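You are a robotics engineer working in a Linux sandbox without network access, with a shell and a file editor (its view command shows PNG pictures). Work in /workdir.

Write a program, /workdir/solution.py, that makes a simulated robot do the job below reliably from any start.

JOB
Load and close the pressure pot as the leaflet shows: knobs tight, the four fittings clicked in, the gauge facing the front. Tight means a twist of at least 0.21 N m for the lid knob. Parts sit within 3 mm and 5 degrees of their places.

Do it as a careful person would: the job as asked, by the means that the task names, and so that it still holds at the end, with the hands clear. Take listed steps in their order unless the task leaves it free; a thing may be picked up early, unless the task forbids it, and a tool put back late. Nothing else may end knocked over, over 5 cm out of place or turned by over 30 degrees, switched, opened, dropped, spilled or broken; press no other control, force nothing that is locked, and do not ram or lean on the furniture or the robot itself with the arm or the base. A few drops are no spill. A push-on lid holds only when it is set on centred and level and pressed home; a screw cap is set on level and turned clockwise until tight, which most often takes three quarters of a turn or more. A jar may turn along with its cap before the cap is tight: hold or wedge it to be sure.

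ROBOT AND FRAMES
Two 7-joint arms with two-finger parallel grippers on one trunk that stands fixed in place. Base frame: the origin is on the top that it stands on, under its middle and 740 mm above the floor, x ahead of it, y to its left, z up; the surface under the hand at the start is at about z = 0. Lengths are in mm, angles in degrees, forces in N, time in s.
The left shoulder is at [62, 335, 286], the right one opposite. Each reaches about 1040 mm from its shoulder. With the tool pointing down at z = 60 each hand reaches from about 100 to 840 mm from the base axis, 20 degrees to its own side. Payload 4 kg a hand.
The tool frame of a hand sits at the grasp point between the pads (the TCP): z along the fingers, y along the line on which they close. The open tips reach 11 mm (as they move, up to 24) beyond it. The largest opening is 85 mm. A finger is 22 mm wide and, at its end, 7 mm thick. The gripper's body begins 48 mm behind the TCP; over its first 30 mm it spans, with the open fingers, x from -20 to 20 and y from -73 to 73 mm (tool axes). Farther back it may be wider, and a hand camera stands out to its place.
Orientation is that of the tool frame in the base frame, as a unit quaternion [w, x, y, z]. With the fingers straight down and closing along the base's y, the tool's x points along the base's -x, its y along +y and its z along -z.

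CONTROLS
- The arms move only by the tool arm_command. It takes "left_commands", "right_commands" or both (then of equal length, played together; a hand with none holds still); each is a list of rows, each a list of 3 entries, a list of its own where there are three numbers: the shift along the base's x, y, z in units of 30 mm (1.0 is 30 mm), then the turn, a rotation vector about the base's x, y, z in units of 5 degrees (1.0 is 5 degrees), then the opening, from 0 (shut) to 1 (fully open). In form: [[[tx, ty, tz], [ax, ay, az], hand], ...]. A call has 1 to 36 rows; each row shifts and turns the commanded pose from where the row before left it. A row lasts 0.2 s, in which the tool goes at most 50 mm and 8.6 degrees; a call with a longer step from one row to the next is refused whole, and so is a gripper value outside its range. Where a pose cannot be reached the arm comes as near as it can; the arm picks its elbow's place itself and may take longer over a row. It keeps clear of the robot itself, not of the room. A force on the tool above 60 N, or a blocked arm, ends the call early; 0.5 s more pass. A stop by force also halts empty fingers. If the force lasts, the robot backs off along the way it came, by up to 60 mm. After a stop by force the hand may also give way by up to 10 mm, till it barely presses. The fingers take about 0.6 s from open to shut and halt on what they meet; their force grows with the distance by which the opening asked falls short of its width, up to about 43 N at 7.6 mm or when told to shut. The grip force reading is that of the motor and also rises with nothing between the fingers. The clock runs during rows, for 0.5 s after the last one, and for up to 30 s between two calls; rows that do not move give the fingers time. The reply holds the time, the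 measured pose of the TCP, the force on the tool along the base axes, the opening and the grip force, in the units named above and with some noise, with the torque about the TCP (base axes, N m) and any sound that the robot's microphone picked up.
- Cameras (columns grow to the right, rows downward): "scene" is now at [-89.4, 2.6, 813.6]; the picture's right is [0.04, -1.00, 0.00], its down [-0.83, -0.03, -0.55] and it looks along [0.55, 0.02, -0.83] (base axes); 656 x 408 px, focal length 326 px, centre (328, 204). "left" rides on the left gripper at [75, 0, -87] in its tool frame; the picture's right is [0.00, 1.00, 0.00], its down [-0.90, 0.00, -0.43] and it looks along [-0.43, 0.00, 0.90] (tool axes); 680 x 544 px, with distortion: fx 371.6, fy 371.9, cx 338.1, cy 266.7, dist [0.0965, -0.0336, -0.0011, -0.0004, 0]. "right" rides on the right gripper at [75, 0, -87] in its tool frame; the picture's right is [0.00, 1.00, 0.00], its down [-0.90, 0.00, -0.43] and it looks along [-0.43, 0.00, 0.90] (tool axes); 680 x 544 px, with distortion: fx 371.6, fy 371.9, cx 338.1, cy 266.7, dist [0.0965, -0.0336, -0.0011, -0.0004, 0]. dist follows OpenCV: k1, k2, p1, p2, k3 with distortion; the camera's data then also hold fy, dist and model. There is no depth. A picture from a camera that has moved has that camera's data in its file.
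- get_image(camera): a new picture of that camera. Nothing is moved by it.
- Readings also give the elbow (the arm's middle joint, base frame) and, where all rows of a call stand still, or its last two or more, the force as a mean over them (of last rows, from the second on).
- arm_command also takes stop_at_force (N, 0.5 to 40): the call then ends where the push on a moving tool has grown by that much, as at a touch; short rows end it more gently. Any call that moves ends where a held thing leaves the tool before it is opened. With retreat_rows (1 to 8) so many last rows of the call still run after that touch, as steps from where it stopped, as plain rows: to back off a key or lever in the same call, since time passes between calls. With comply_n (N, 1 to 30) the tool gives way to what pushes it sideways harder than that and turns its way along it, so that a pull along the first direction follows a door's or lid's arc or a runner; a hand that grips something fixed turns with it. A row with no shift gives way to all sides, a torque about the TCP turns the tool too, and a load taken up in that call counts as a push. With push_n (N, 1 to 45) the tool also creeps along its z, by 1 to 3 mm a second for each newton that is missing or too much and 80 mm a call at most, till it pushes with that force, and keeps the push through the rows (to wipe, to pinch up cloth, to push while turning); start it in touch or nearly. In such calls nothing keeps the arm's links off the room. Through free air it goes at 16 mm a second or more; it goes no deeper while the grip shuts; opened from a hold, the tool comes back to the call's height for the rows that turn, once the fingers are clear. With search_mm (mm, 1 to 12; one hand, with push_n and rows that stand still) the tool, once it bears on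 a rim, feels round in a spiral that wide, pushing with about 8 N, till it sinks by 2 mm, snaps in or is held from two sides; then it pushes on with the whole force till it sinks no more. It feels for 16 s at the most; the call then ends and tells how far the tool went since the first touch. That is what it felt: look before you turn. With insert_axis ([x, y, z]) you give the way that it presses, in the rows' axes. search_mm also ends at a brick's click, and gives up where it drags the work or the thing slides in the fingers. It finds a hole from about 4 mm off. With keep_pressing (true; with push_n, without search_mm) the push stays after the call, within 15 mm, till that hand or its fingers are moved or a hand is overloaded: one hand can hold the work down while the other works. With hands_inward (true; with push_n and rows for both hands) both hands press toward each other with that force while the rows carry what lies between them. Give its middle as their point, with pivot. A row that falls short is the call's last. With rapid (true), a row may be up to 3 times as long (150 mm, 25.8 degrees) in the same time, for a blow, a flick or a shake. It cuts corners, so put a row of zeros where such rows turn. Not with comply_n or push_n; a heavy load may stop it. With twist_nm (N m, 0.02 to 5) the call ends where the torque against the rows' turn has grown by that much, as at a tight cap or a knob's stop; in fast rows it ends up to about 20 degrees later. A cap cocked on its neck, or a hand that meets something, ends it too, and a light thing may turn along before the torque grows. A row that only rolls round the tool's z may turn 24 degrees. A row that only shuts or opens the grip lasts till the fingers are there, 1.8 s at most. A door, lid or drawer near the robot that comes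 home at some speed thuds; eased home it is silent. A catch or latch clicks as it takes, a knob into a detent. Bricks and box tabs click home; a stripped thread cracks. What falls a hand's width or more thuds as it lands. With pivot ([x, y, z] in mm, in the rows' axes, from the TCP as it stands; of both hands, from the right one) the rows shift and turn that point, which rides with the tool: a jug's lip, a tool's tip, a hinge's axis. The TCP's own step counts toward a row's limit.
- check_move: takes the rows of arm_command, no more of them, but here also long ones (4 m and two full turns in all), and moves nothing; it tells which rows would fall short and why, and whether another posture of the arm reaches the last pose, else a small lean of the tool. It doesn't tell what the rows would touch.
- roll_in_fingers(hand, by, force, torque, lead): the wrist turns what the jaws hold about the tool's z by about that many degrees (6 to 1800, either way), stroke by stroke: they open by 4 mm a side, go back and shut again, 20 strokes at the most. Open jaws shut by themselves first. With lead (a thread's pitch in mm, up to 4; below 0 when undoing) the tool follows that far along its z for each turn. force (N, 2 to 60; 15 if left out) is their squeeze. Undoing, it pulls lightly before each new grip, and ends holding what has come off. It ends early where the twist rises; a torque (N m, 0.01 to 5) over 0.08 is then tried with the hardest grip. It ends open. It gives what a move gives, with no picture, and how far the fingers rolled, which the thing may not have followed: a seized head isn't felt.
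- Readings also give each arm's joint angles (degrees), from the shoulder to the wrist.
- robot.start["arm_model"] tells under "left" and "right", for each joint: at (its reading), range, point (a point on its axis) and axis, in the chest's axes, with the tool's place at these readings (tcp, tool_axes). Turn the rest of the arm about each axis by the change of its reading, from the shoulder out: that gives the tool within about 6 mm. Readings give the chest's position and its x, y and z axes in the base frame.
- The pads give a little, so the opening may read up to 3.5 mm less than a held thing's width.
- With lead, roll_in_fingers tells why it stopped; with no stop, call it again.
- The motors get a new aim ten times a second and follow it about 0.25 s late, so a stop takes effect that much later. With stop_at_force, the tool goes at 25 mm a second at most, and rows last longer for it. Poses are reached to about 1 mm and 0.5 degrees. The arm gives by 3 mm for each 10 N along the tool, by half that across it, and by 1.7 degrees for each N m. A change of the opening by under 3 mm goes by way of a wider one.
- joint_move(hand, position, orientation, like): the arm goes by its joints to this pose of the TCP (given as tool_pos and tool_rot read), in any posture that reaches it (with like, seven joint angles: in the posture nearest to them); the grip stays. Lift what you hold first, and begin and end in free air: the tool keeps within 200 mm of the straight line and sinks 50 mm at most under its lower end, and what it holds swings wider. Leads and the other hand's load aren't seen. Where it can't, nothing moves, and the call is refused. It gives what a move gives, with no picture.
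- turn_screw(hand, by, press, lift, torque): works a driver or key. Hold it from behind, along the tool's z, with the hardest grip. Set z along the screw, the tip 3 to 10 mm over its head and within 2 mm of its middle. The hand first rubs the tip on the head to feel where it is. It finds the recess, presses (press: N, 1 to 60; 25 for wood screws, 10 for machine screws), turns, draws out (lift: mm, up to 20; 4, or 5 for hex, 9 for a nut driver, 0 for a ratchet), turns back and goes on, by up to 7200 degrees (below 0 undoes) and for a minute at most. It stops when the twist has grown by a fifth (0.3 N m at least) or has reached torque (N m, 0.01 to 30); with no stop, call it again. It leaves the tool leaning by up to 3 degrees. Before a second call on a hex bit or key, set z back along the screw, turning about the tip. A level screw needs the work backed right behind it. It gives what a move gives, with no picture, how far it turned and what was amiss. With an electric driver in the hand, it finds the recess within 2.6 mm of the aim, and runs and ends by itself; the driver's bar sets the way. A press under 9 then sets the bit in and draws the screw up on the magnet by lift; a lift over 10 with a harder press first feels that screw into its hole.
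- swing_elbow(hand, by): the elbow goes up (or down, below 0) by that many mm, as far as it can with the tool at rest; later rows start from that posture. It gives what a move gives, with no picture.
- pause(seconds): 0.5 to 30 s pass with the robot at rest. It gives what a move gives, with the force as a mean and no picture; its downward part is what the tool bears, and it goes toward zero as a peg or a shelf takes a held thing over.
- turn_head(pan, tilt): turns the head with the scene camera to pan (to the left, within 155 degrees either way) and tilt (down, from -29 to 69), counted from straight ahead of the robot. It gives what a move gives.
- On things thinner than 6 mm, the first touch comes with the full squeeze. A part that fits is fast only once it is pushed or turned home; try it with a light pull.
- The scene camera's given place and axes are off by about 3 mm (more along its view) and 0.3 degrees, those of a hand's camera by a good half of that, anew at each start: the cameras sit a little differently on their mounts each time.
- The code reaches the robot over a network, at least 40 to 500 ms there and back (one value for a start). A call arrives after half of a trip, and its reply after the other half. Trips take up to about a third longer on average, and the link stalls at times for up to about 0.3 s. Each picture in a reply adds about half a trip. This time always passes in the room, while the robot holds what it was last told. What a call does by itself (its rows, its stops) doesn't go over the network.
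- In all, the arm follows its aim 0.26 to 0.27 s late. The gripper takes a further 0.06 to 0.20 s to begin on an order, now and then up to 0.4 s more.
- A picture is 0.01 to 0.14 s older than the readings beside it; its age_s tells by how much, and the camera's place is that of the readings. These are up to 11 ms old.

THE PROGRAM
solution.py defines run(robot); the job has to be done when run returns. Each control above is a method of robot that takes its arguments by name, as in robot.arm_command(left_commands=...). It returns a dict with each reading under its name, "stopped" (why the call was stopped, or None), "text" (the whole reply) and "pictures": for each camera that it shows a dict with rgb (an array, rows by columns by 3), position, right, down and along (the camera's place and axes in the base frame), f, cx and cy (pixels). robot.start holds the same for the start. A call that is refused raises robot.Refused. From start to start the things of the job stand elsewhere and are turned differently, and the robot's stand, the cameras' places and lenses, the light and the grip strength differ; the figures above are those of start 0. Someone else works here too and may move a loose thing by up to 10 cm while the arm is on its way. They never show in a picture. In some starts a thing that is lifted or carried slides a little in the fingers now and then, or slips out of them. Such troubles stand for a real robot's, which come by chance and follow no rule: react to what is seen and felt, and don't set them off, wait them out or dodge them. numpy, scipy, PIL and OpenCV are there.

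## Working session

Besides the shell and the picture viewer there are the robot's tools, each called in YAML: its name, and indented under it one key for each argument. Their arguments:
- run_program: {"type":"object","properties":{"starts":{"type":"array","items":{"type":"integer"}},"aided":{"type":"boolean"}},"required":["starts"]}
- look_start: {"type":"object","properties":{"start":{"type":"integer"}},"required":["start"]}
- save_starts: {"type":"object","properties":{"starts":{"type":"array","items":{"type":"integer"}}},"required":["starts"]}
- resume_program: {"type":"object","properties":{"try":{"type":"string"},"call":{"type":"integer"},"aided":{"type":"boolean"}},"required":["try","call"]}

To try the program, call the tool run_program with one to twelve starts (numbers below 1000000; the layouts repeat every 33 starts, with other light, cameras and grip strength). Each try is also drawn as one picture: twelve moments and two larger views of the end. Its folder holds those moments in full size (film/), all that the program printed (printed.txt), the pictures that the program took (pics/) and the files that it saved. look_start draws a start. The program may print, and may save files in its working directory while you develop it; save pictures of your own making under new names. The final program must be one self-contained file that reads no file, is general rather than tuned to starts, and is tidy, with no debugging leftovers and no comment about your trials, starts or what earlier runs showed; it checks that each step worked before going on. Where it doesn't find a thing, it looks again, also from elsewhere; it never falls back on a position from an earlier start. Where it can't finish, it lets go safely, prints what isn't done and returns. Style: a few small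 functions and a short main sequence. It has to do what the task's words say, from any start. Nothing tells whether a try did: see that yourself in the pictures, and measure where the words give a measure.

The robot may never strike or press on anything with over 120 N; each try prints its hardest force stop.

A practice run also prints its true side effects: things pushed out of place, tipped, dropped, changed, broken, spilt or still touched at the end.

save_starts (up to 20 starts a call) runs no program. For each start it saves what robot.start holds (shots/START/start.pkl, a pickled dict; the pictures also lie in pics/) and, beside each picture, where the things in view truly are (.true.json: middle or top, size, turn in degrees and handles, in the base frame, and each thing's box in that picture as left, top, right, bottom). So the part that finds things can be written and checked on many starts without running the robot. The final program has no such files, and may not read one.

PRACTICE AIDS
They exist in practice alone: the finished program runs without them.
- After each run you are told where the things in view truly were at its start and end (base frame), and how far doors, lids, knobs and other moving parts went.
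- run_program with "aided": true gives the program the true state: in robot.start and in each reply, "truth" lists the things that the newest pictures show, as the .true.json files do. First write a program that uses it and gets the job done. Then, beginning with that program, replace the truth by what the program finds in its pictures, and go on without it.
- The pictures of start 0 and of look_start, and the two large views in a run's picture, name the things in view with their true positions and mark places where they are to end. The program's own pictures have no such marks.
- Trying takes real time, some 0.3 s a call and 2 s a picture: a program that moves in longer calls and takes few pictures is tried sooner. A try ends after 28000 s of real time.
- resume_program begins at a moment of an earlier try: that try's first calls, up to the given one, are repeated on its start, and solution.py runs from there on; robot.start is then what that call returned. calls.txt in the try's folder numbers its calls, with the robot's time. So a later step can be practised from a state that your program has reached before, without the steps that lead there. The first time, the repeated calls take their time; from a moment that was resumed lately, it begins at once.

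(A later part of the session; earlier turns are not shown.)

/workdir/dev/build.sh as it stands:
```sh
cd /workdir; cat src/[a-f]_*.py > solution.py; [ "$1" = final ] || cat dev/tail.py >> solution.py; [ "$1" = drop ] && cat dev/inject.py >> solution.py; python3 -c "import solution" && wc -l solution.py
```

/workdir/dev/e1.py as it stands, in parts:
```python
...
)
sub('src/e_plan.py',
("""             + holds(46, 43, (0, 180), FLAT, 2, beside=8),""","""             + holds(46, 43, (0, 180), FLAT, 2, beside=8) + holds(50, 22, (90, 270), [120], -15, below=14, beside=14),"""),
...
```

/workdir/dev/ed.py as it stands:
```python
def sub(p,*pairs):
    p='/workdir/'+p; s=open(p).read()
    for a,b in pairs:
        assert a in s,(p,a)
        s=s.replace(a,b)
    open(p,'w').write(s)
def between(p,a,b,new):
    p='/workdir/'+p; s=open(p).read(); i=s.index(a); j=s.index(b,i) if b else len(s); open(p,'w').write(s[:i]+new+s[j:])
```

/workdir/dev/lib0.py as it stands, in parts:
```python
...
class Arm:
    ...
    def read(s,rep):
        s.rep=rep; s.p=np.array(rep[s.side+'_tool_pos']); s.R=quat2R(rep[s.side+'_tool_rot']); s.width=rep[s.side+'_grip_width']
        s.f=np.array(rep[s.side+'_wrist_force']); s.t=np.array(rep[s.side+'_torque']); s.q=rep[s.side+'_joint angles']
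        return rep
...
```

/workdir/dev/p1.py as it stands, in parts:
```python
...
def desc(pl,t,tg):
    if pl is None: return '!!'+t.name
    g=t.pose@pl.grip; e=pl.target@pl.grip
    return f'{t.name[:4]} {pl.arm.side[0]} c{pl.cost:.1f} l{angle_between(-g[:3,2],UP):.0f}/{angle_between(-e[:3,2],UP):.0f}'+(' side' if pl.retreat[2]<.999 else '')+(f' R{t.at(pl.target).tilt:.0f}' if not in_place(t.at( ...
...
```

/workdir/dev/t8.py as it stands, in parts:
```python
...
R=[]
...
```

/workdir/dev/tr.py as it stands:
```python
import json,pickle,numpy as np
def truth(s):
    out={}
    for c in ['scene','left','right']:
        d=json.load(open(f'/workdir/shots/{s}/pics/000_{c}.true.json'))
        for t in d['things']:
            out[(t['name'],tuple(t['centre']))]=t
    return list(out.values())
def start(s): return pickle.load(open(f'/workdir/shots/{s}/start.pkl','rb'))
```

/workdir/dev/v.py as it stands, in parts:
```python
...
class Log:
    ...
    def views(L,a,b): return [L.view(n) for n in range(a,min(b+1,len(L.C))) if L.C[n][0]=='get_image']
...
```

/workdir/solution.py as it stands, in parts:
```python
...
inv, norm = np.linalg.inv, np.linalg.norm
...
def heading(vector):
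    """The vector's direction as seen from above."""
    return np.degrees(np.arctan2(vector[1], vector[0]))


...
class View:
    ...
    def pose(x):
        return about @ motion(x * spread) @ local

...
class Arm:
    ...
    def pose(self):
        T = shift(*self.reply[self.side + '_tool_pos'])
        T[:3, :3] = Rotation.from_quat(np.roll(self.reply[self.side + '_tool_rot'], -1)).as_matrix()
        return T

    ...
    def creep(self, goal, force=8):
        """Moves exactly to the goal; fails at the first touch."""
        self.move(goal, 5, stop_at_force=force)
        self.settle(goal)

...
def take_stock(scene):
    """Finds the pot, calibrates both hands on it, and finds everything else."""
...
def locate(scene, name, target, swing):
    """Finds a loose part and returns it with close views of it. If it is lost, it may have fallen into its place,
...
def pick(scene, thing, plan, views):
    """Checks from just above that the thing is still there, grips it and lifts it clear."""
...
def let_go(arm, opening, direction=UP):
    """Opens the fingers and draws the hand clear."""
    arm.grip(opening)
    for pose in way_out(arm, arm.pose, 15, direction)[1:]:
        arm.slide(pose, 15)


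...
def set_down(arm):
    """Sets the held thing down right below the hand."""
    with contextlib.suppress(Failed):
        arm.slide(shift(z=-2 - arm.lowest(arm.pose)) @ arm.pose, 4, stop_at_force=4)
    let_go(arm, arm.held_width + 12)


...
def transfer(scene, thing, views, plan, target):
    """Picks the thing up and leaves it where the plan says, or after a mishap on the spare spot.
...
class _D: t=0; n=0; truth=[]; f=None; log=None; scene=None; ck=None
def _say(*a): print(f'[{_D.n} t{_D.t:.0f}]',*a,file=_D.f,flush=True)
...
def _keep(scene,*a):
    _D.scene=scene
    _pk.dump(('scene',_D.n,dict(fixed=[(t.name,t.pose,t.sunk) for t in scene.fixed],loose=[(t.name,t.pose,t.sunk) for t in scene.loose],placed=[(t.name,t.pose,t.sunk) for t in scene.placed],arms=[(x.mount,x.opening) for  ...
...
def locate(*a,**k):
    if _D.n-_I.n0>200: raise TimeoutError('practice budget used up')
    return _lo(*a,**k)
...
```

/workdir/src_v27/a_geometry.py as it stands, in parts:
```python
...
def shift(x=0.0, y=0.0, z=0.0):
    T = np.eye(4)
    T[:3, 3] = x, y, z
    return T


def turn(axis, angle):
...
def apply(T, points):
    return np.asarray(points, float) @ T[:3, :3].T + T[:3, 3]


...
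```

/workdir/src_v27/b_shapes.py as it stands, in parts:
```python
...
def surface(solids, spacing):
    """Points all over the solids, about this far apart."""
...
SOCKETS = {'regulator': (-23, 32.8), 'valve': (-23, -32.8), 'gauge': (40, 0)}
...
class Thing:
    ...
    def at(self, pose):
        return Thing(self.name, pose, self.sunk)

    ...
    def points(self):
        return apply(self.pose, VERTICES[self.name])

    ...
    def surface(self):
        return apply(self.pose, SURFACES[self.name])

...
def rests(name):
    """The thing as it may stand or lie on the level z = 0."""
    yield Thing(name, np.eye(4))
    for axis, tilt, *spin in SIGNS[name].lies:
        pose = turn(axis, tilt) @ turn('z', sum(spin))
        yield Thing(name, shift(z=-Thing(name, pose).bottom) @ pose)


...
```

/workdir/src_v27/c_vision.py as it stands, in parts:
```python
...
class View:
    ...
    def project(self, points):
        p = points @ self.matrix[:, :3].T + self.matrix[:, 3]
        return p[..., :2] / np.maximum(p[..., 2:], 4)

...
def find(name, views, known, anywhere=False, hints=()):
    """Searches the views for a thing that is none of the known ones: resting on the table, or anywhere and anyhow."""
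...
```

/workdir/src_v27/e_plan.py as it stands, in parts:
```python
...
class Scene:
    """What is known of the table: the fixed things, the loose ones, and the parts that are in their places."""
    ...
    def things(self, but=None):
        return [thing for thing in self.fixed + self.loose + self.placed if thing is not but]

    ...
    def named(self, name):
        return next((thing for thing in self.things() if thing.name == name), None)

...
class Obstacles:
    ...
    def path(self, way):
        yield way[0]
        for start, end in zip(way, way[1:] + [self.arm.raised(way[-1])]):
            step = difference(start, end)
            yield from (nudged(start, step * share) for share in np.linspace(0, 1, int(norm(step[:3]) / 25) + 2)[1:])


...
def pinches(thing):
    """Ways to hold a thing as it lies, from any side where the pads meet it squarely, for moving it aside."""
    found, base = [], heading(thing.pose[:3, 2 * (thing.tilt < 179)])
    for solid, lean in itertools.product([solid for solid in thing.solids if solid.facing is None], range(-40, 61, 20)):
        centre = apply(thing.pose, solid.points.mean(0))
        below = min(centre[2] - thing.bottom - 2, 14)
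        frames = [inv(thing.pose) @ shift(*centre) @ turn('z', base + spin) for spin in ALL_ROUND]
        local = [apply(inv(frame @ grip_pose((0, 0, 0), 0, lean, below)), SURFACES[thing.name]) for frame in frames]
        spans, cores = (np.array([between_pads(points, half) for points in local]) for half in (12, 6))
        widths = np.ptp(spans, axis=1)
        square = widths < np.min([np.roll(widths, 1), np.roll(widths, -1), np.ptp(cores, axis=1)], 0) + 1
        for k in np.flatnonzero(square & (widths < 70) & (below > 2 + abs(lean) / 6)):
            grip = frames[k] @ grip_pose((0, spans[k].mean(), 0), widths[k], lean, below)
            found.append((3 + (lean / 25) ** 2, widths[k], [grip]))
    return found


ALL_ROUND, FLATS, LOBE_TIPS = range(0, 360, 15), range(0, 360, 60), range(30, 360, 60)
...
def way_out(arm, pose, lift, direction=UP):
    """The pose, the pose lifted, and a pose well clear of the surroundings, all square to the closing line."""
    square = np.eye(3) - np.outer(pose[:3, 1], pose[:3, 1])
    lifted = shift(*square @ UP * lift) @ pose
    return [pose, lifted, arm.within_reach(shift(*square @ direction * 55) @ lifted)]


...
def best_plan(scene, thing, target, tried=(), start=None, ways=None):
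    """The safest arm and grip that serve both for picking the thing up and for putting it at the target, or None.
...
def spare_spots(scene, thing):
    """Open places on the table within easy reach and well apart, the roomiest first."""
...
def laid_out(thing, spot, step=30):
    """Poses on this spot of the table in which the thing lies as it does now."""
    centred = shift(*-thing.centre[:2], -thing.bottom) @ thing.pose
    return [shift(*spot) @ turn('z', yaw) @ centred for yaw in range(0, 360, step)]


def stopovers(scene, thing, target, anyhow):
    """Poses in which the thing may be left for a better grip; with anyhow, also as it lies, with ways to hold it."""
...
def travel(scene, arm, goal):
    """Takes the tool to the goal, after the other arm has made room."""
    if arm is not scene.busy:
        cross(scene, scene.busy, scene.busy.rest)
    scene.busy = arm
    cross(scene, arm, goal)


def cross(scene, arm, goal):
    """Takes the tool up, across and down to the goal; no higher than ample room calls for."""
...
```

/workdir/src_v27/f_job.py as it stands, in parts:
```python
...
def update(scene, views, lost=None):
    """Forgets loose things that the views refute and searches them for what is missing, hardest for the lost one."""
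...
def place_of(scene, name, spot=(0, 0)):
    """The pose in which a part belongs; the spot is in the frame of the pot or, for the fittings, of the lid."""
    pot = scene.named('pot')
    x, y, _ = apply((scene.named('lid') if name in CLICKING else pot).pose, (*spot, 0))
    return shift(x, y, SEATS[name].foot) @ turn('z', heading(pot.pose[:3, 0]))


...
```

```bash
cd /workdir; sed -n '/===== regulator/,$p' runs/032_start34/trace.txt | cut -c1-170 | grep -v "^\[[0-9]* t[0-9]*\]    " | head -50; cd dev; cat > r34.py <<'E'
from p1 import *
L=Log('032',34); sc=L.at(260)
V=L.views(246,262); print([v.n for v in V])
W=L.views(420,436); print([v.n for v in W])
def crop(v,p,r=110):
    u=v.project(np.array([p],float))[0].astype(int); im=cv2.copyMakeBorder(v.rgb,r,r,r,r,0); return cv2.resize(im[u[1]:u[1]+2*r,u[0]:u[0]+2*r],(330,330))
a=np.hstack([crop(v,(535,-195,12)) for v in V[:3]]); b=np.hstack([crop(v,(521,33,11)) for v in W[:3]])
cv2.imwrite('/tmp/m.png',np.vstack([a,b])[...,::-1])
E
time python3 r34.py
```

```text
[225 t644] ===== regulator
[232 t667] located regulator@[ 542 -246   26] t0/0 err[-0.2  0.4 -0. ] [0.90 2.0 0.85]
[232 t667] plan left c1.2 w26+11 lean 10/10  [396. 102. 145.]
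[244 t696] INJECT drop regulator [ 507. -203.  285.]
[247 t701] FAILED in transfer : the regulator slipped out of the fingers
[254 t723] located regulator@[ 535 -195   13] t88/86 err[0.3 0.5 0.6] [0.60 1.6 0.87]
[254 t723] NO PLAN
[269 t789] located regulator@[ 535 -194   13] t88/86 err[0.5 0.6 0.6] [0.59 2.9 0.76]
[269 t789] NO PLAN
[281 t842] located regulator@[ 536 -194   13] t88/86 err[0.7 0.5 0.6] [0.57 2.9 0.70]
[281 t842] NO PLAN
[293 t898] located regulator@[ 536 -195   13] t88/86 err[0.6 0.3 0.6] [0.57 2.9 0.73]
[293 t898] NO PLAN
[305 t953] located regulator@[ 535 -195   13] t88/86 err[0.4 0.3 0.6] [0.57 2.8 0.76]
[305 t953] NO PLAN
[305 t953] FAILED in install : the regulator could not be put in
[305 t953] ===== valve
[314 t1006] located valve@[335  45  24] t0/0 err[-0.3  0.2 -0. ] [0.76 1.8 0.85]
[314 t1006] plan left c6.7 w20+11 lean 30/30 side [396.  36. 145.]
[327 t1040] INJECT drop valve [307.  23. 277.]
[330 t1046] FAILED in transfer : the valve slipped out of the fingers
[336 t1060] located valve@[323  16  10] t90/90 err[-1.1  0.7 -0. ] [0.70 2.0 0.88]
[336 t1060] plan left c7.6 w48+11 lean 20/20  [523. 299.  10.]
[353 t1123] SET DOWN
[369 t1160] located valve@[539 281  10] t90/90 err[-0.6 -0.3 -0. ] [0.74 3.0 0.91]
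[369 t1160] plan left c9.1 w20+11 lean 30/60  [396.  36. 145.]
[385 t1200] held w 19.2 valve@[397  36 231] t0/90 err[-143.2 -245.1  221.4]
[389 t1208] seated [-0.  -0.2 -0.3]
[397 t1230] located valve@[397  37 169] t0/0 err[0.9 0.8 0.2] [0.51 2.0 0.63]
[397 t1230] in_place valve 0.8 True
[397 t1230] ===== gauge
[403 t1244] located gauge@[432 -43  34] t0/0 err[ 0.1  0.5 -0.3] y2 [0.72 1.9 0.82]
[403 t1244] plan left c3.0 w43+11 lean 20/20  [459.  69. 145.]
[418 t1279] INJECT drop gauge [429. -47. 290.]
[421 t1284] FAILED in transfer : the gauge slipped out of the fingers
[437 t1318] located gauge@[521  33  10] t89/90 err[ 0.2 -0.4 -0.7] y-0 [0.75 2.9 0.61]
[437 t1318] NO PLAN
[448 t1371] located gauge@[521  32  10] t91/90 err[-0.  -0.8 -0.8] y1 [0.78 2.9 0.64]
[448 t1371] NO PLAN
[460 t1430] located gauge@[521  32  11] t91/90 err[-0.1 -0.8 -0.4] y0 [0.74 2.8 0.63]
[460 t1430] NO PLAN
[471 t1483] located gauge@[521  32  10] t91/90 err[-0.3 -1.  -0.8] y1 [0.76 2.8 0.61]
[471 t1483] plan left c26.5 w43+5 lean 40/40 side [544. 256.  12.]
[488 t1551] SET DOWN
[504 t1590] located gauge@[538 290  10] t90/90 err[-0.7  0.4 -0.7] y0 [0.69 3.0 0.59]
[504 t1590] plan left c8.7 w43+11 lean 50/40  [459.  69. 145.]
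[521 t1631] held w 42.7 gauge@[459  70 240] t0/90 err[ -80.1 -220.   229.2] y-99
[525 t1639] seated [0.9 0.3 0.5]
[532 t1659] located gauge@[460  69 178] t0/0 err[ 0.5  0.2 -0.9] y-3 [0.69 2.0 0.69]
[532 t1659] in_place gauge 2.3 True
[250, 254, 261]
[423, 427, 430, 434]
real	0m1.316s
user	0m1.324s
sys	0m0.136s
```

View /tmp/m.png

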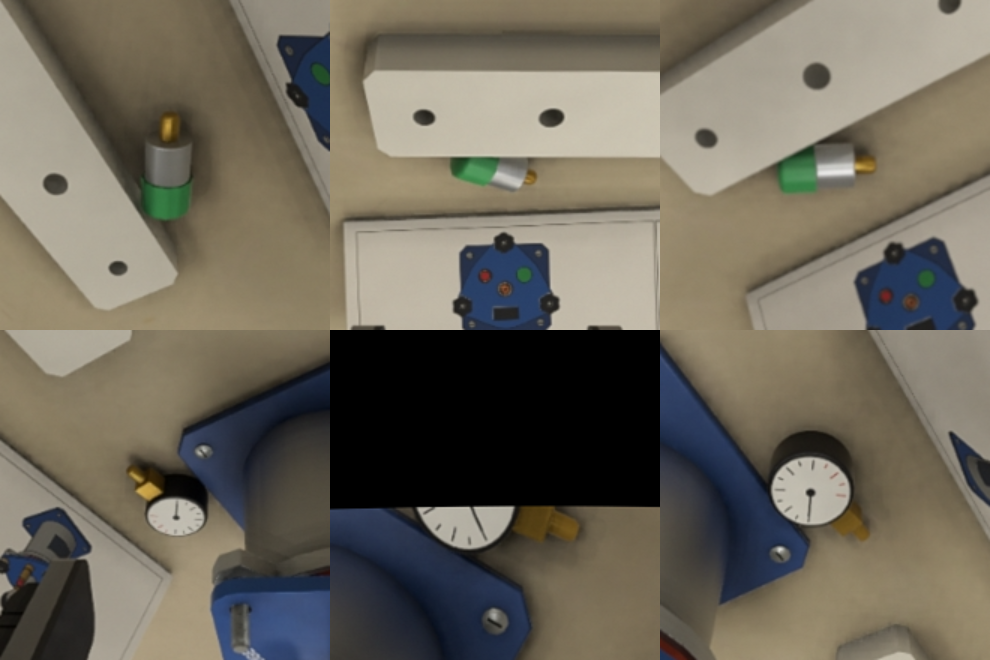

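```bash
cd /workdir; grep -n "'regulator'\|'valve'\|'gauge'\|STEM\|SOCKETS" src/b_shapes.py src/c_vision.py | cut -c1-220; python3 - <<'E'
import sys; sys.path.insert(0,'dev')
from ed import sub
sub('src/e_plan.py',("""    for solid, lean in itertools.product([solid for solid in thing.solids if solid.facing is None], range(-40, 61, 20)):
        centre = apply(thing.pose, solid.points.mean(0))
""","""    middles = [solid.points.mean(0) for solid in thing.solids if solid.facing is None]
    stem_tip = [(0, 0, -1.5)] * (thing.name in SOCKETS)
    for centre, lean in itertools.product(apply(thing.pose, middles + stem_tip), range(-40, 61, 20)):
"""))
E
cd dev; grep -n "NO PLAN" ../runs/031_start97/trace.txt | head -2;  cat > r34.py <<'E'
from p1 import *
import re
for run,s,name in [c.split(',') for c in sys.argv[1:]]:
    tr_=open(f'../runs/{run}_start{s}/trace.txt').read().splitlines()
    k=next(i for i,l in enumerate(tr_) if 'NO PLAN' in l and name in tr_[i-1]); n=int(re.match(r'\[(\d+)',tr_[k])[1])
    L=Log(run,int(s)); sc=L.at(n); V=L.views(n-15,n); V=V[-3:]; g=sc.named(name); sc.loose.remove(g)
    t=find(name,V,sc.things(),True); sc.loose.append(t); update(sc,V); tg=place_of(sc,name,SOCKETS[name]); print(run,s,name,t.centre.round(),round(t.tilt),round(t.bottom,1))
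    W=pinches(t); print(len(W),sorted({round(w) for _,w,_ in W}))
    t0=time.time(); st=laid_out(t,next(spare_spots(sc,t)))
    for x in st[:12:4]:
        p=best_plan(sc,t,x,(),None,W); print(' pinch',desc(p,t,tg),p and (round(p.width),round(p.opening)),f'{time.time()-t0:.1f}s')
    t0=time.time(); p=best_plan(sc,t,st[0]); print(' hold',desc(p,t,tg),f'{time.time()-t0:.1f}s',len(list(stopovers(sc,t,tg,False))),flush=True)
E
export OMP_NUM_THREADS=1 OPENBLAS_NUM_THREADS=1; time (python3 r34.py 032,34,regulator 031,97,valve > o1.txt 2>&1 & python3 r34.py 032,34,gauge > o2.txt 2>&1; wait); cat o1.txt o2.txt
```

```text
src/b_shapes.py:74:SOCKETS = {'regulator': (-23, 32.8), 'valve': (-23, -32.8), 'gauge': (40, 0)}
src/b_shapes.py:108:           + [rod(BRASS + ' grey shade', r, 8, 22, at) for r, at in zip((10.5, 11, 10), SOCKETS.values())]
src/b_shapes.py:115:    'regulator': [stem(4.5), rod('shade grey /' + PLAIN, 11, 12, 32), cap('green / black', 12.8, 32, 52, 2)],
src/b_shapes.py:116:    'valve': [stem(5.5), rod(BRASS, 10, 12, 40), cap('crimson red / black', 7.7, 40, 48, 1)],
src/b_shapes.py:117:    'gauge': [stem(3.5), prism(BRASS, rectangle(7, 7), 12, 25), rod('black / grey', 21.5, -11, 11).placed(DIAL),
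src/b_shapes.py:139:    'regulator': Sign('green', (0, 0, 43), 13, [0], [('y', 88), ('y', 180)]),
src/b_shapes.py:140:    'valve': Sign('crimson red', (0, 0, 45), 8, [0], [('y', 90), ('y', 180)]),
src/b_shapes.py:141:    'gauge': Sign('black white', (0, 0, 46), 20, range(0, 360, 20), [('y', 83), ('y', -83), ('x', 65), ('x', -65)]),
src/b_shapes.py:147:HIDDEN_WHEN_SUNK = {'bottle': 2, 'strainer': 1, 'tube': 1, 'regulator': 1, 'valve': 1, 'gauge': 1}
src/c_vision.py:274:    if name == 'gauge':
src/c_vision.py:280:    if askew > {'lid': 1.5, 'seal': 3}.get(name, 40) or (name == 'gauge' and lying):
78:[389 t1041] NO PLAN
90:[447 t1195] NO PLAN
032 34 regulator [ 536. -193.   13.] 88 -0.0
60 [7, 9, 22, 25, 26, 52]
 pinch regu l c5.9 l0/0 R88 (9, 20) 0.3s
 pinch regu l c6.1 l0/0 R88 (9, 20) 0.5s
 pinch regu l c6.2 l0/0 R88 (9, 20) 0.7s
 hold !!regulator 0.9s 18
031 97 valve [ 429. -304.   10.] 90 -0.0
34 [11, 20, 48]
 pinch !!valve None 0.4s
 pinch !!valve None 0.6s
 pinch !!valve None 0.8s
 hold !!valve 0.9s 18
032 34 gauge [522.  23.  12.] 91 -1.9
72 [6, 7, 14, 43]
 pinch gaug r c11.2 l40/40 R91 (6, 17) 1.0s
 pinch gaug l c8.4 l20/20 R91 (7, 18) 1.5s
 pinch gaug l c8.9 l20/20 R91 (7, 18) 2.1s
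 hold !!gauge 0.2s 75
real	0m13.184s
user	0m22.248s
sys	0m0.671s
```

```bash
cd /workdir; sed -n '60,200p' dev/tail.py; ls dev | tr '\n' ' ' | cut -c1-1500; sed -n '246,256p' runs/032_start34/calls.txt; grep -n "NO PLAN" -B4 runs/031_start97/trace.txt | head -8 | cut -c1-150
```

```text
    P=np.vstack([s.points for s in t.solids]); return round(norm(apply(o,P)-P,axis=1).max(),1)
_wrap('in_place',lambda r,t,g:_mis(t,g)<25 and _say('in_place' if r else 'NOT in place',t.name,_mis(t,g),t.sunk))
_wrap('examine',lambda r,sc,arm,g:(r[0] is None or len(r[1])>3) and _say('EXAMINE',_err(g),len(r[1]),'views ->',r[0] and _err(r[0])))
_wrap('set_down',None,lambda *a:_say('SET DOWN'))
_wrap('any_plan',lambda r,*a:r is None and _say('NO PLAN'))
_wrap('transfer')
_wrap('nip_up',lambda r,arm:_say('nip',r,'twist',arm.twist,'w',arm.width,'j7',arm.reply[arm.side+'_joint angles'][6]*arm.sign,'z',round(arm.pose[2,3],1)),lambda arm:_say('  grip twist',arm.twist,'w',arm.width,'j7',arm.reply[arm.side+'_joint angles'][6]*arm.sign,'f',arm.reply[arm.side+'_wrist_force']))
_wrap('run_down',lambda r,arm:_say('run down',arm.side,'w',arm.width,'f',arm.reply[arm.side+'_wrist_force'],'twist',arm.twist))
_run=run
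def run(robot):
    _D.f=open('trace.txt','w'); _D.log=open('log.pkl','wb'); t0=_tm.time()
    try: _run(_Proxy(robot))
    except Exception: _say(_tb.format_exc()); raise
    _say('end; cpu',round(_tm.process_time()),'real',round(_tm.time()-t0))
all.sh an.sh build.sh cam.py col.pkl col.py col2.py col3.py cov.py cov2.py cr.py data.py e1.py e2.py e3.py e30.py e31.py e32.py e33.py e34.py e35.py e36.py e37.py e38.py e4.py ed.py fake.py filt.py final_v25.py final_v26.py final_v27.py fitcal.py fitparts.py fitpot.py fp.py g30.pkl gfit.py ih.py inject.py inside.py known11.pkl known14.pkl known18.pkl known20.pkl known21.pkl known29.pkl known3.pkl known30.pkl known4.pkl known5.pkl known7.pkl known8.pkl lf.py lg.py lib0.py lib1.py lib2.py lib3.py lost.py m0.png m1.png m2.png mont.py mv.py o1.txt o2.txt ov.py ov2.py p1.py p2.py p2.txt p2b.txt p2c.txt p2d.txt p3.py p4.py p5.py r1.py r34.py r72.py r8_0.pkl r8_1.pkl r92.py r92b.py rf.py rooms.py s1.py short.py short2.py side.py sl.py sl2.py t1.py t2.py t20.py t23.py t3.py t30.py t31.py t4.py t42.py t44.py t45.py t46.py t47.py t48.py t49.py t5.py t50.py t51.py t52.py t53.py t54.py t6.py t7.py t8.py t9.py tail.py th.py tr.py tri.py v.png v.py v2.png why.py 
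246 699.3 s arm_command
247 700.8 s arm_command
248 706.5 s joint_move
249 708.1 s arm_command
250 708.4 s get_image
251 710.4 s arm_command
252 720.9 s joint_move
253 722.6 s arm_command
254 723.0 s get_image
255 754.6 s arm_command
256 758.0 s joint_move
74-[350 t961] plan right c18.6 w20+11 lean 0/90  [347. -13. 145.]
75-[365 t991] FAILED in pick : the fingers did not close on the valve
76-[365 t991] FAILED in transfer : the fingers did not close on the valve
77-[389 t1041] located valve@[ 430 -303   10] t90/90 err[-0.3 -0.4 -0. ] [0.69 2.9 0.86]
78:[389 t1041] NO PLAN
--
86-[432 t1166]    {'stop_at_force': 8} [ 426.2 -322.8   41.2] f [-0.4  0.3  1.1] ['stopped in row 3 (right hand): touch']
87-[435 t1171] FAILED in pick : the right arm was held up
```

```bash
cd /workdir; cp src_v27/e_plan.py src/e_plan.py; python3 - <<'E'
import sys; sys.path.insert(0,'dev')
from ed import sub
sub('src/e_plan.py',("""from any side where the pads meet it squarely, for moving it aside.\"\"\"
""","""from any side where the pads meet it squarely, for moving it aside.
    For one that lies against something, there are also ways with the pads off the middle.\"\"\"
"""),("""    for solid, lean in itertools.product([solid for solid in thing.solids if solid.facing is None], range(-40, 61, 20)):
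        centre = apply(thing.pose, solid.points.mean(0))
""","""    centres = [apply(thing.pose, solid.points.mean(0)) for solid in thing.solids if solid.facing is None]
    for centre, lean, off in itertools.product(centres, range(-40, 61, 20), (0, 7, -7)):
"""),("turn('z', base + spin) for spin in ALL_ROUND]","turn('z', base + spin) @ shift(off) for spin in ALL_ROUND]"),
("found.append((3 + (lean / 25) ** 2, widths[k], [grip]))","found.append((3 + (lean / 25) ** 2 + abs(off), widths[k], [grip]))"))
E
sed -n '/^def pinches/,/return found/p' src/e_plan.py; cd dev; sed -i 's/W=pinches(t); print(len(W),/t0=time.time(); W=pinches(t); print(round(time.time()-t0,1),len(W),/' r34.py; echo "    t0=time.time(); p=any_plan(sc,t,tg); print(' any',desc(p,t,tg),p and (round(p.width),round(p.opening),p.target[:3,3].round(),p.grip[:3,3].round(1)),f'{time.time()-t0:.1f}s',flush=True)" >> r34.py
export OMP_NUM_THREADS=1 OPENBLAS_NUM_THREADS=1; time (timeout 200 python3 r34.py 032,34,regulator 031,97,valve > o1.txt 2>&1 & timeout 200 python3 r34.py 032,34,gauge > o2.txt 2>&1; wait); cat o1.txt o2.txt; sed -n '66,92p' ../runs/031_start97/trace.txt | cut -c1-150; tail -qn1 ../runs/032*/trace.txt
```

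```text
def pinches(thing):
    """Ways to hold a thing as it lies, from any side where the pads meet it squarely, for moving it aside.
    For one that lies against something, there are also ways with the pads off the middle."""
    found, base = [], heading(thing.pose[:3, 2 * (thing.tilt < 179)])
    centres = [apply(thing.pose, solid.points.mean(0)) for solid in thing.solids if solid.facing is None]
    for centre, lean, off in itertools.product(centres, range(-40, 61, 20), (0, 7, -7)):
        below = min(centre[2] - thing.bottom - 2, 14)
        frames = [inv(thing.pose) @ shift(*centre) @ turn('z', base + spin) @ shift(off) for spin in ALL_ROUND]
        local = [apply(inv(frame @ grip_pose((0, 0, 0), 0, lean, below)), SURFACES[thing.name]) for frame in frames]
        spans, cores = (np.array([between_pads(points, half) for points in local]) for half in (12, 6))
        widths = np.ptp(spans, axis=1)
        square = widths < np.min([np.roll(widths, 1), np.roll(widths, -1), np.ptp(cores, axis=1)], 0) + 1
        for k in np.flatnonzero(square & (widths < 70) & (below > 2 + abs(lean) / 6)):
            grip = frames[k] @ grip_pose((0, spans[k].mean(), 0), widths[k], lean, below)
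            found.append((3 + (lean / 25) ** 2 + abs(off), widths[k], [grip]))
    return found
032 34 regulator [ 536. -193.   13.] 88 -0.0
0.2 144 [7, 8, 9, 22, 25, 26, 52]
 pinch regu l c13.7 l20/20 R88 (9, 20) 1.1s
 pinch regu l c14.9 l0/0 R88 (22, 33) 2.2s
 pinch regu l c15.0 l0/0 R88 (22, 33) 3.4s
 hold !!regulator 1.2s 18
 any regu l c13.7 l20/20 R88 (9, 20, array([ 292., -259.,   12.]), array([-17. ,   0.1,  -8. ])) 20.7s
031 97 valve [ 429. -304.   10.] 90 -0.0
0.1 76 [11, 20, 48]
 pinch valv r c14.2 l0/0 R90 (20, 31) 0.6s
 pinch valv r c14.3 l0/0 R90 (20, 31) 1.1s
 pinch valv r c14.3 l0/0 R90 (20, 31) 1.5s
 hold !!valve 0.8s 18
 any valv r c14.2 l0/0 R90 (20, 31, array([487., 224.,  10.]), array([-16.,   0.,  38.])) 18.1s
032 34 gauge [522.  23.  12.] 91 -1.9
0.1 198 [5, 14, 43]
 pinch gaug r c18.2 l40/40 R91 (5, 16) 1.9s
 pinch gaug l c17.1 l20/20 R91 (14, 25) 3.5s
 pinch gaug l c17.5 l20/20 R91 (14, 25) 5.2s
 hold !!gauge 0.1s 75
 any gaug r c18.2 l40/40 R91 (5, 16, array([ 284., -304.,   12.]), array([-15.2,   0.2, -15.7])) 13.5s
[317 t891] FAILED in pick : the valve slipped out of the fingers
[317 t891] FAILED in transfer : the valve slipped out of the fingers
[324 t905] located valve@[ 319 -377   10] t90/90 err[ 0.6  0.1 -0. ] [0.61 2.0 0.91]
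[324 t905] plan right c10.0 w20+11 lean 30/30  [455. 200.  10.]
[337 t933]    arm_command [ 324.1 -372.9   97.6] f [-0.5  0.6  0.9] ['stopped in row 7 (right hand): the held thing left the tool']
[338 t935] FAILED in pick : the valve slipped out of the fingers
[338 t935] FAILED in transfer : the valve slipped out of the fingers
[350 t961] located valve@[ 352 -361   10] t90/90 err[ 0.2  0.1 -0. ] [0.76 3.0 0.90]
[350 t961] plan right c18.6 w20+11 lean 0/90  [347. -13. 145.]
[365 t991] FAILED in pick : the fingers did not close on the valve
[365 t991] FAILED in transfer : the fingers did not close on the valve
[389 t1041] located valve@[ 430 -303   10] t90/90 err[-0.3 -0.4 -0. ] [0.69 2.9 0.86]
[389 t1041] NO PLAN
[401 t1094] located valve@[ 430 -303   10] t90/90 err[ 0.  -0.2 -0. ] [0.69 2.8 0.89]
[401 t1094] plan right c12.7 w20+11 lean 40/50  [347. -13. 145.]
[409 t1112]    {'stop_at_force': 8} [ 424.2 -323.1   40.4] f [-0.8 -0.6  1.3] ['stopped in row 3 (right hand): touch']
[412 t1117] FAILED in pick : the right arm was held up
[412 t1117] FAILED in transfer : the right arm was held up
[424 t1142] located valve@[ 430 -303   10] t90/90 err[ 0.1 -0.4 -0. ] [0.71 2.8 0.85]
[424 t1142] plan right c14.7 w20+11 lean 40/50  [347. -13. 145.]
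[432 t1166]    {'stop_at_force': 8} [ 426.2 -322.8   41.2] f [-0.4  0.3  1.1] ['stopped in row 3 (right hand): touch']
[435 t1171] FAILED in pick : the right arm was held up
[435 t1171] FAILED in transfer : the right arm was held up
[447 t1195] located valve@[ 430 -304   10] t90/90 err[ 0.4 -0.5 -0. ] [0.69 2.9 0.84]
[447 t1195] NO PLAN
[459 t1238] located valve@[ 430 -303   10] t90/90 err[ 0.5 -0.3 -0. ] [0.67 2.8 0.90]
[459 t1238] NO PLAN
[534 t1672] end; cpu 429 real 2208
[503 t1254] end; cpu 116 real 1436
real	0m56.174s
user	1m23.447s
sys	0m0.683s
```

```bash
cd /workdir; python3 - <<'E'
import sys; sys.path.insert(0,'dev')
from ed import sub
sub('src/e_plan.py',("""    for centre, lean, off in itertools.product(centres, range(-40, 61, 20), (0, 7, -7)):
""","""    manners = [*itertools.product(range(-40, 61, 20), [0]), *itertools.product((-20, 0, 20), (7, -7))]
    for centre, (lean, off) in itertools.product(centres, manners):
"""))
E
grep -n "'rack'" src/b_shapes.py | cut -c1-200
cat > dev/short3.py <<'E'

def _beside(sc,t,rng):
    rack=sc.named('rack'); R=apply(inv(rack.pose),rack.surface); half=R.max(0)[:2]; s=int(half.argmin())
    rest=[r for r in rests(t.name) if 80<r.tilt<100][0]
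    side=rng.choice([-1,1]); p=turn('z',rng.choice([0,0,15,-15,30,-30,90])+180*rng.integers(2)+90*(s==0))@shift(*-rest.centre[:2],-rest.bottom)@rest.pose
    P=t.at(p).surface; d=np.zeros(3); d[s]=side*(half[s]+.5+(-side*P[:,s]).max()); d[1-s]=rng.uniform(-.7,.7)*half[1-s]; d[2]=28
    return shift(*rack.pose[:2,3])@turn('z',heading(rack.pose[:3,0]))@shift(*d)@p
def _run(robot):
    sc=Scene(robot); take_stock(sc); rng=np.random.default_rng(int(abs(sc.named('pot').pose[0,3])*1e4))
    for name in SOCKETS:
        if _D.t>620: break
        tg=sc.named('pot').pose@shift(*SOCKETS[name],145); _keep(sc); _say('=====',name)
        try:
            t,V=locate(sc,name,tg,0)
            for _ in range(25):
                if (pl:=best_plan(sc,t,_beside(sc,t,rng))) and pl.cost<25: break
            else: print(name,'skipped'); continue
            a=pl.arm; pick(sc,t,pl,V); w=way_out(a,pl.target@pl.grip,15); travel(sc,a,w[2]); a.creep(w[0]); let_go(a,a.width+9)
            t.pose,t.sunk=shift(z=-a.released.bottom)@a.released.pose,False
            t,V=locate(sc,name,tg,0)
            W=pinches(t); stops=laid_out(t,next(spare_spots(sc,t)),90); best=lambda W:min(filter(None,(best_plan(sc,t,st,(),None,W) for st in stops)),key=lambda p:p.cost,default=None)
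            old,pl=best([w for w in W if w[0]<10]),best([w for w in W if w[0]>=10])
            gap=norm(t.surface[:,None]-sc.named('rack').surface,axis=2).min()
            print(name,f'gap {gap:.0f} centred',old and round(old.cost),'off',pl and (round(pl.cost),round(pl.width)),end=' ')
            if not pl: print(); continue
            transfer(sc,t,V,pl,tg); want=t.at(pl.target).centre
            t,V=locate(sc,name,tg,0); print('-> moved, off by',round(norm(t.centre-want)))
        except Failed as e:
            print(name,'FAILED',e)
            for a in sc.arms:
                if a.held: set_down(a)
    cross(sc,sc.busy,sc.busy.rest)
E
bash dev/build.sh final; cp solution.py dev/final_v28.py; rm -rf src_v28; cp -r src src_v28; bash dev/build.sh; cat dev/short3.py >> solution.py; python3 -c "import solution"
cd dev; cat > t60.py <<'E'
from p1 import *
exec(open('short3.py').read())
L=Log('032',34); sc=L.at(55); rng=np.random.default_rng(1)
for name in SOCKETS:
    t=sc.named(name)
    for _ in range(4):
        p=_beside(sc,t,rng); t0=time.time(); pl=best_plan(sc,t,p); low=t.at(shift(z=-28)@p)
        print(name,low.centre.round(),round(low.bottom),round(norm(low.surface[:,None]-sc.named('rack').surface,axis=2).min(),1),pl and round(pl.cost),round(time.time()-t0,1))
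E
export OMP_NUM_THREADS=1 OPENBLAS_NUM_THREADS=1; (timeout 100 python3 t60.py > o1.txt 2>&1 & timeout 100 python3 r34.py 032,34,gauge 032,34,regulator > o2.txt 2>&1; wait); cat o1.txt o2.txt
```

```text
97:    'rack': [prism('/' + PALE, rectangle(88, 28, 7), 0, 25), face('white / grey', rectangle(88, 28, 7), 25)],
133:    'rack': Sign('white', (0, 0, 25), 60, range(0, 180, 10), ()),
144:FIXTURES = 'pot', 'leaflet', 'rack', 'block', 'stand'
1478 solution.py
1551 solution.py
regulator [ 532. -213.   13.] 0 1.5 3 1.4
regulator [ 441. -193.   13.] 0 1.5 4 1.5
regulator [ 442. -181.   13.] 0 1.7 5 1.9
regulator [ 432. -228.   13.] 0 0.8 3 1.5
valve [ 439. -190.   10.] 0 2.0 8 2.8
valve [ 443. -194.   10.] 0 1.4 10 3.1
valve [ 526. -181.   10.] 0 1.3 10 3.7
valve [ 536. -199.   10.] 0 0.6 5 1.6
gauge [ 527. -171.   13.] 0 1.4 None 0.9
gauge [ 535. -113.   13.] 0 0.9 None 0.9
gauge [ 527. -197.   13.] 0 1.5 None 1.4
gauge [ 423. -111.   13.] 0 1.3 None 1.4
032 34 gauge [522.  23.  12.] 91 -1.9
0.1 150 [14, 43]
 pinch gaug r c18.8 l20/20 R91 (43, 54) 1.5s
 pinch gaug l c17.1 l20/20 R91 (14, 25) 2.8s
 pinch gaug l c17.5 l20/20 R91 (14, 25) 4.7s
 hold !!gauge 0.2s 75
 any gaug r c18.8 l20/20 R91 (43, 54, array([ 284., -304.,   12.]), array([-14.9,  -5.9,  35.1])) 18.2s
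032 34 regulator [ 536. -193.   13.] 88 -0.0
0.1 100 [9, 22, 25, 26, 52]
 pinch regu l c13.7 l20/20 R88 (9, 20) 1.0s
 pinch regu l c14.9 l0/0 R88 (22, 33) 2.1s
 pinch regu l c15.0 l0/0 R88 (22, 33) 3.2s
 hold !!regulator 1.4s 18
 any regu l c13.7 l20/20 R88 (9, 20, array([ 292., -259.,   12.]), array([-17. ,   0.1,  -8. ])) 26.2s
```

```bash
cd /workdir; sed -i 's/^    rest=\[r for r in rests(t.name) if 80<r.tilt<100\]\[0\]/    rest=Thing("gauge",turn("y",rng.choice([-20,20]))) if t.name=="gauge" else [r for r in rests(t.name) if 80<r.tilt<100][0]/' dev/short3.py; bash dev/build.sh; cat dev/short3.py >> solution.py; python3 -c "import solution"; cd dev; sed -i 's/^for name in SOCKETS/for name in ["gauge"]/' t60.py; python3 t60.py
```

```text
1551 solution.py
gauge [ 429. -213.   23.] 0 8.7 2 0.3
gauge [ 435. -179.   25.] 0 7.4 3 0.3
gauge [ 435. -163.   23.] 0 7.1 2 0.2
gauge [ 536. -165.   23.] 0 12.6 2 0.2
```

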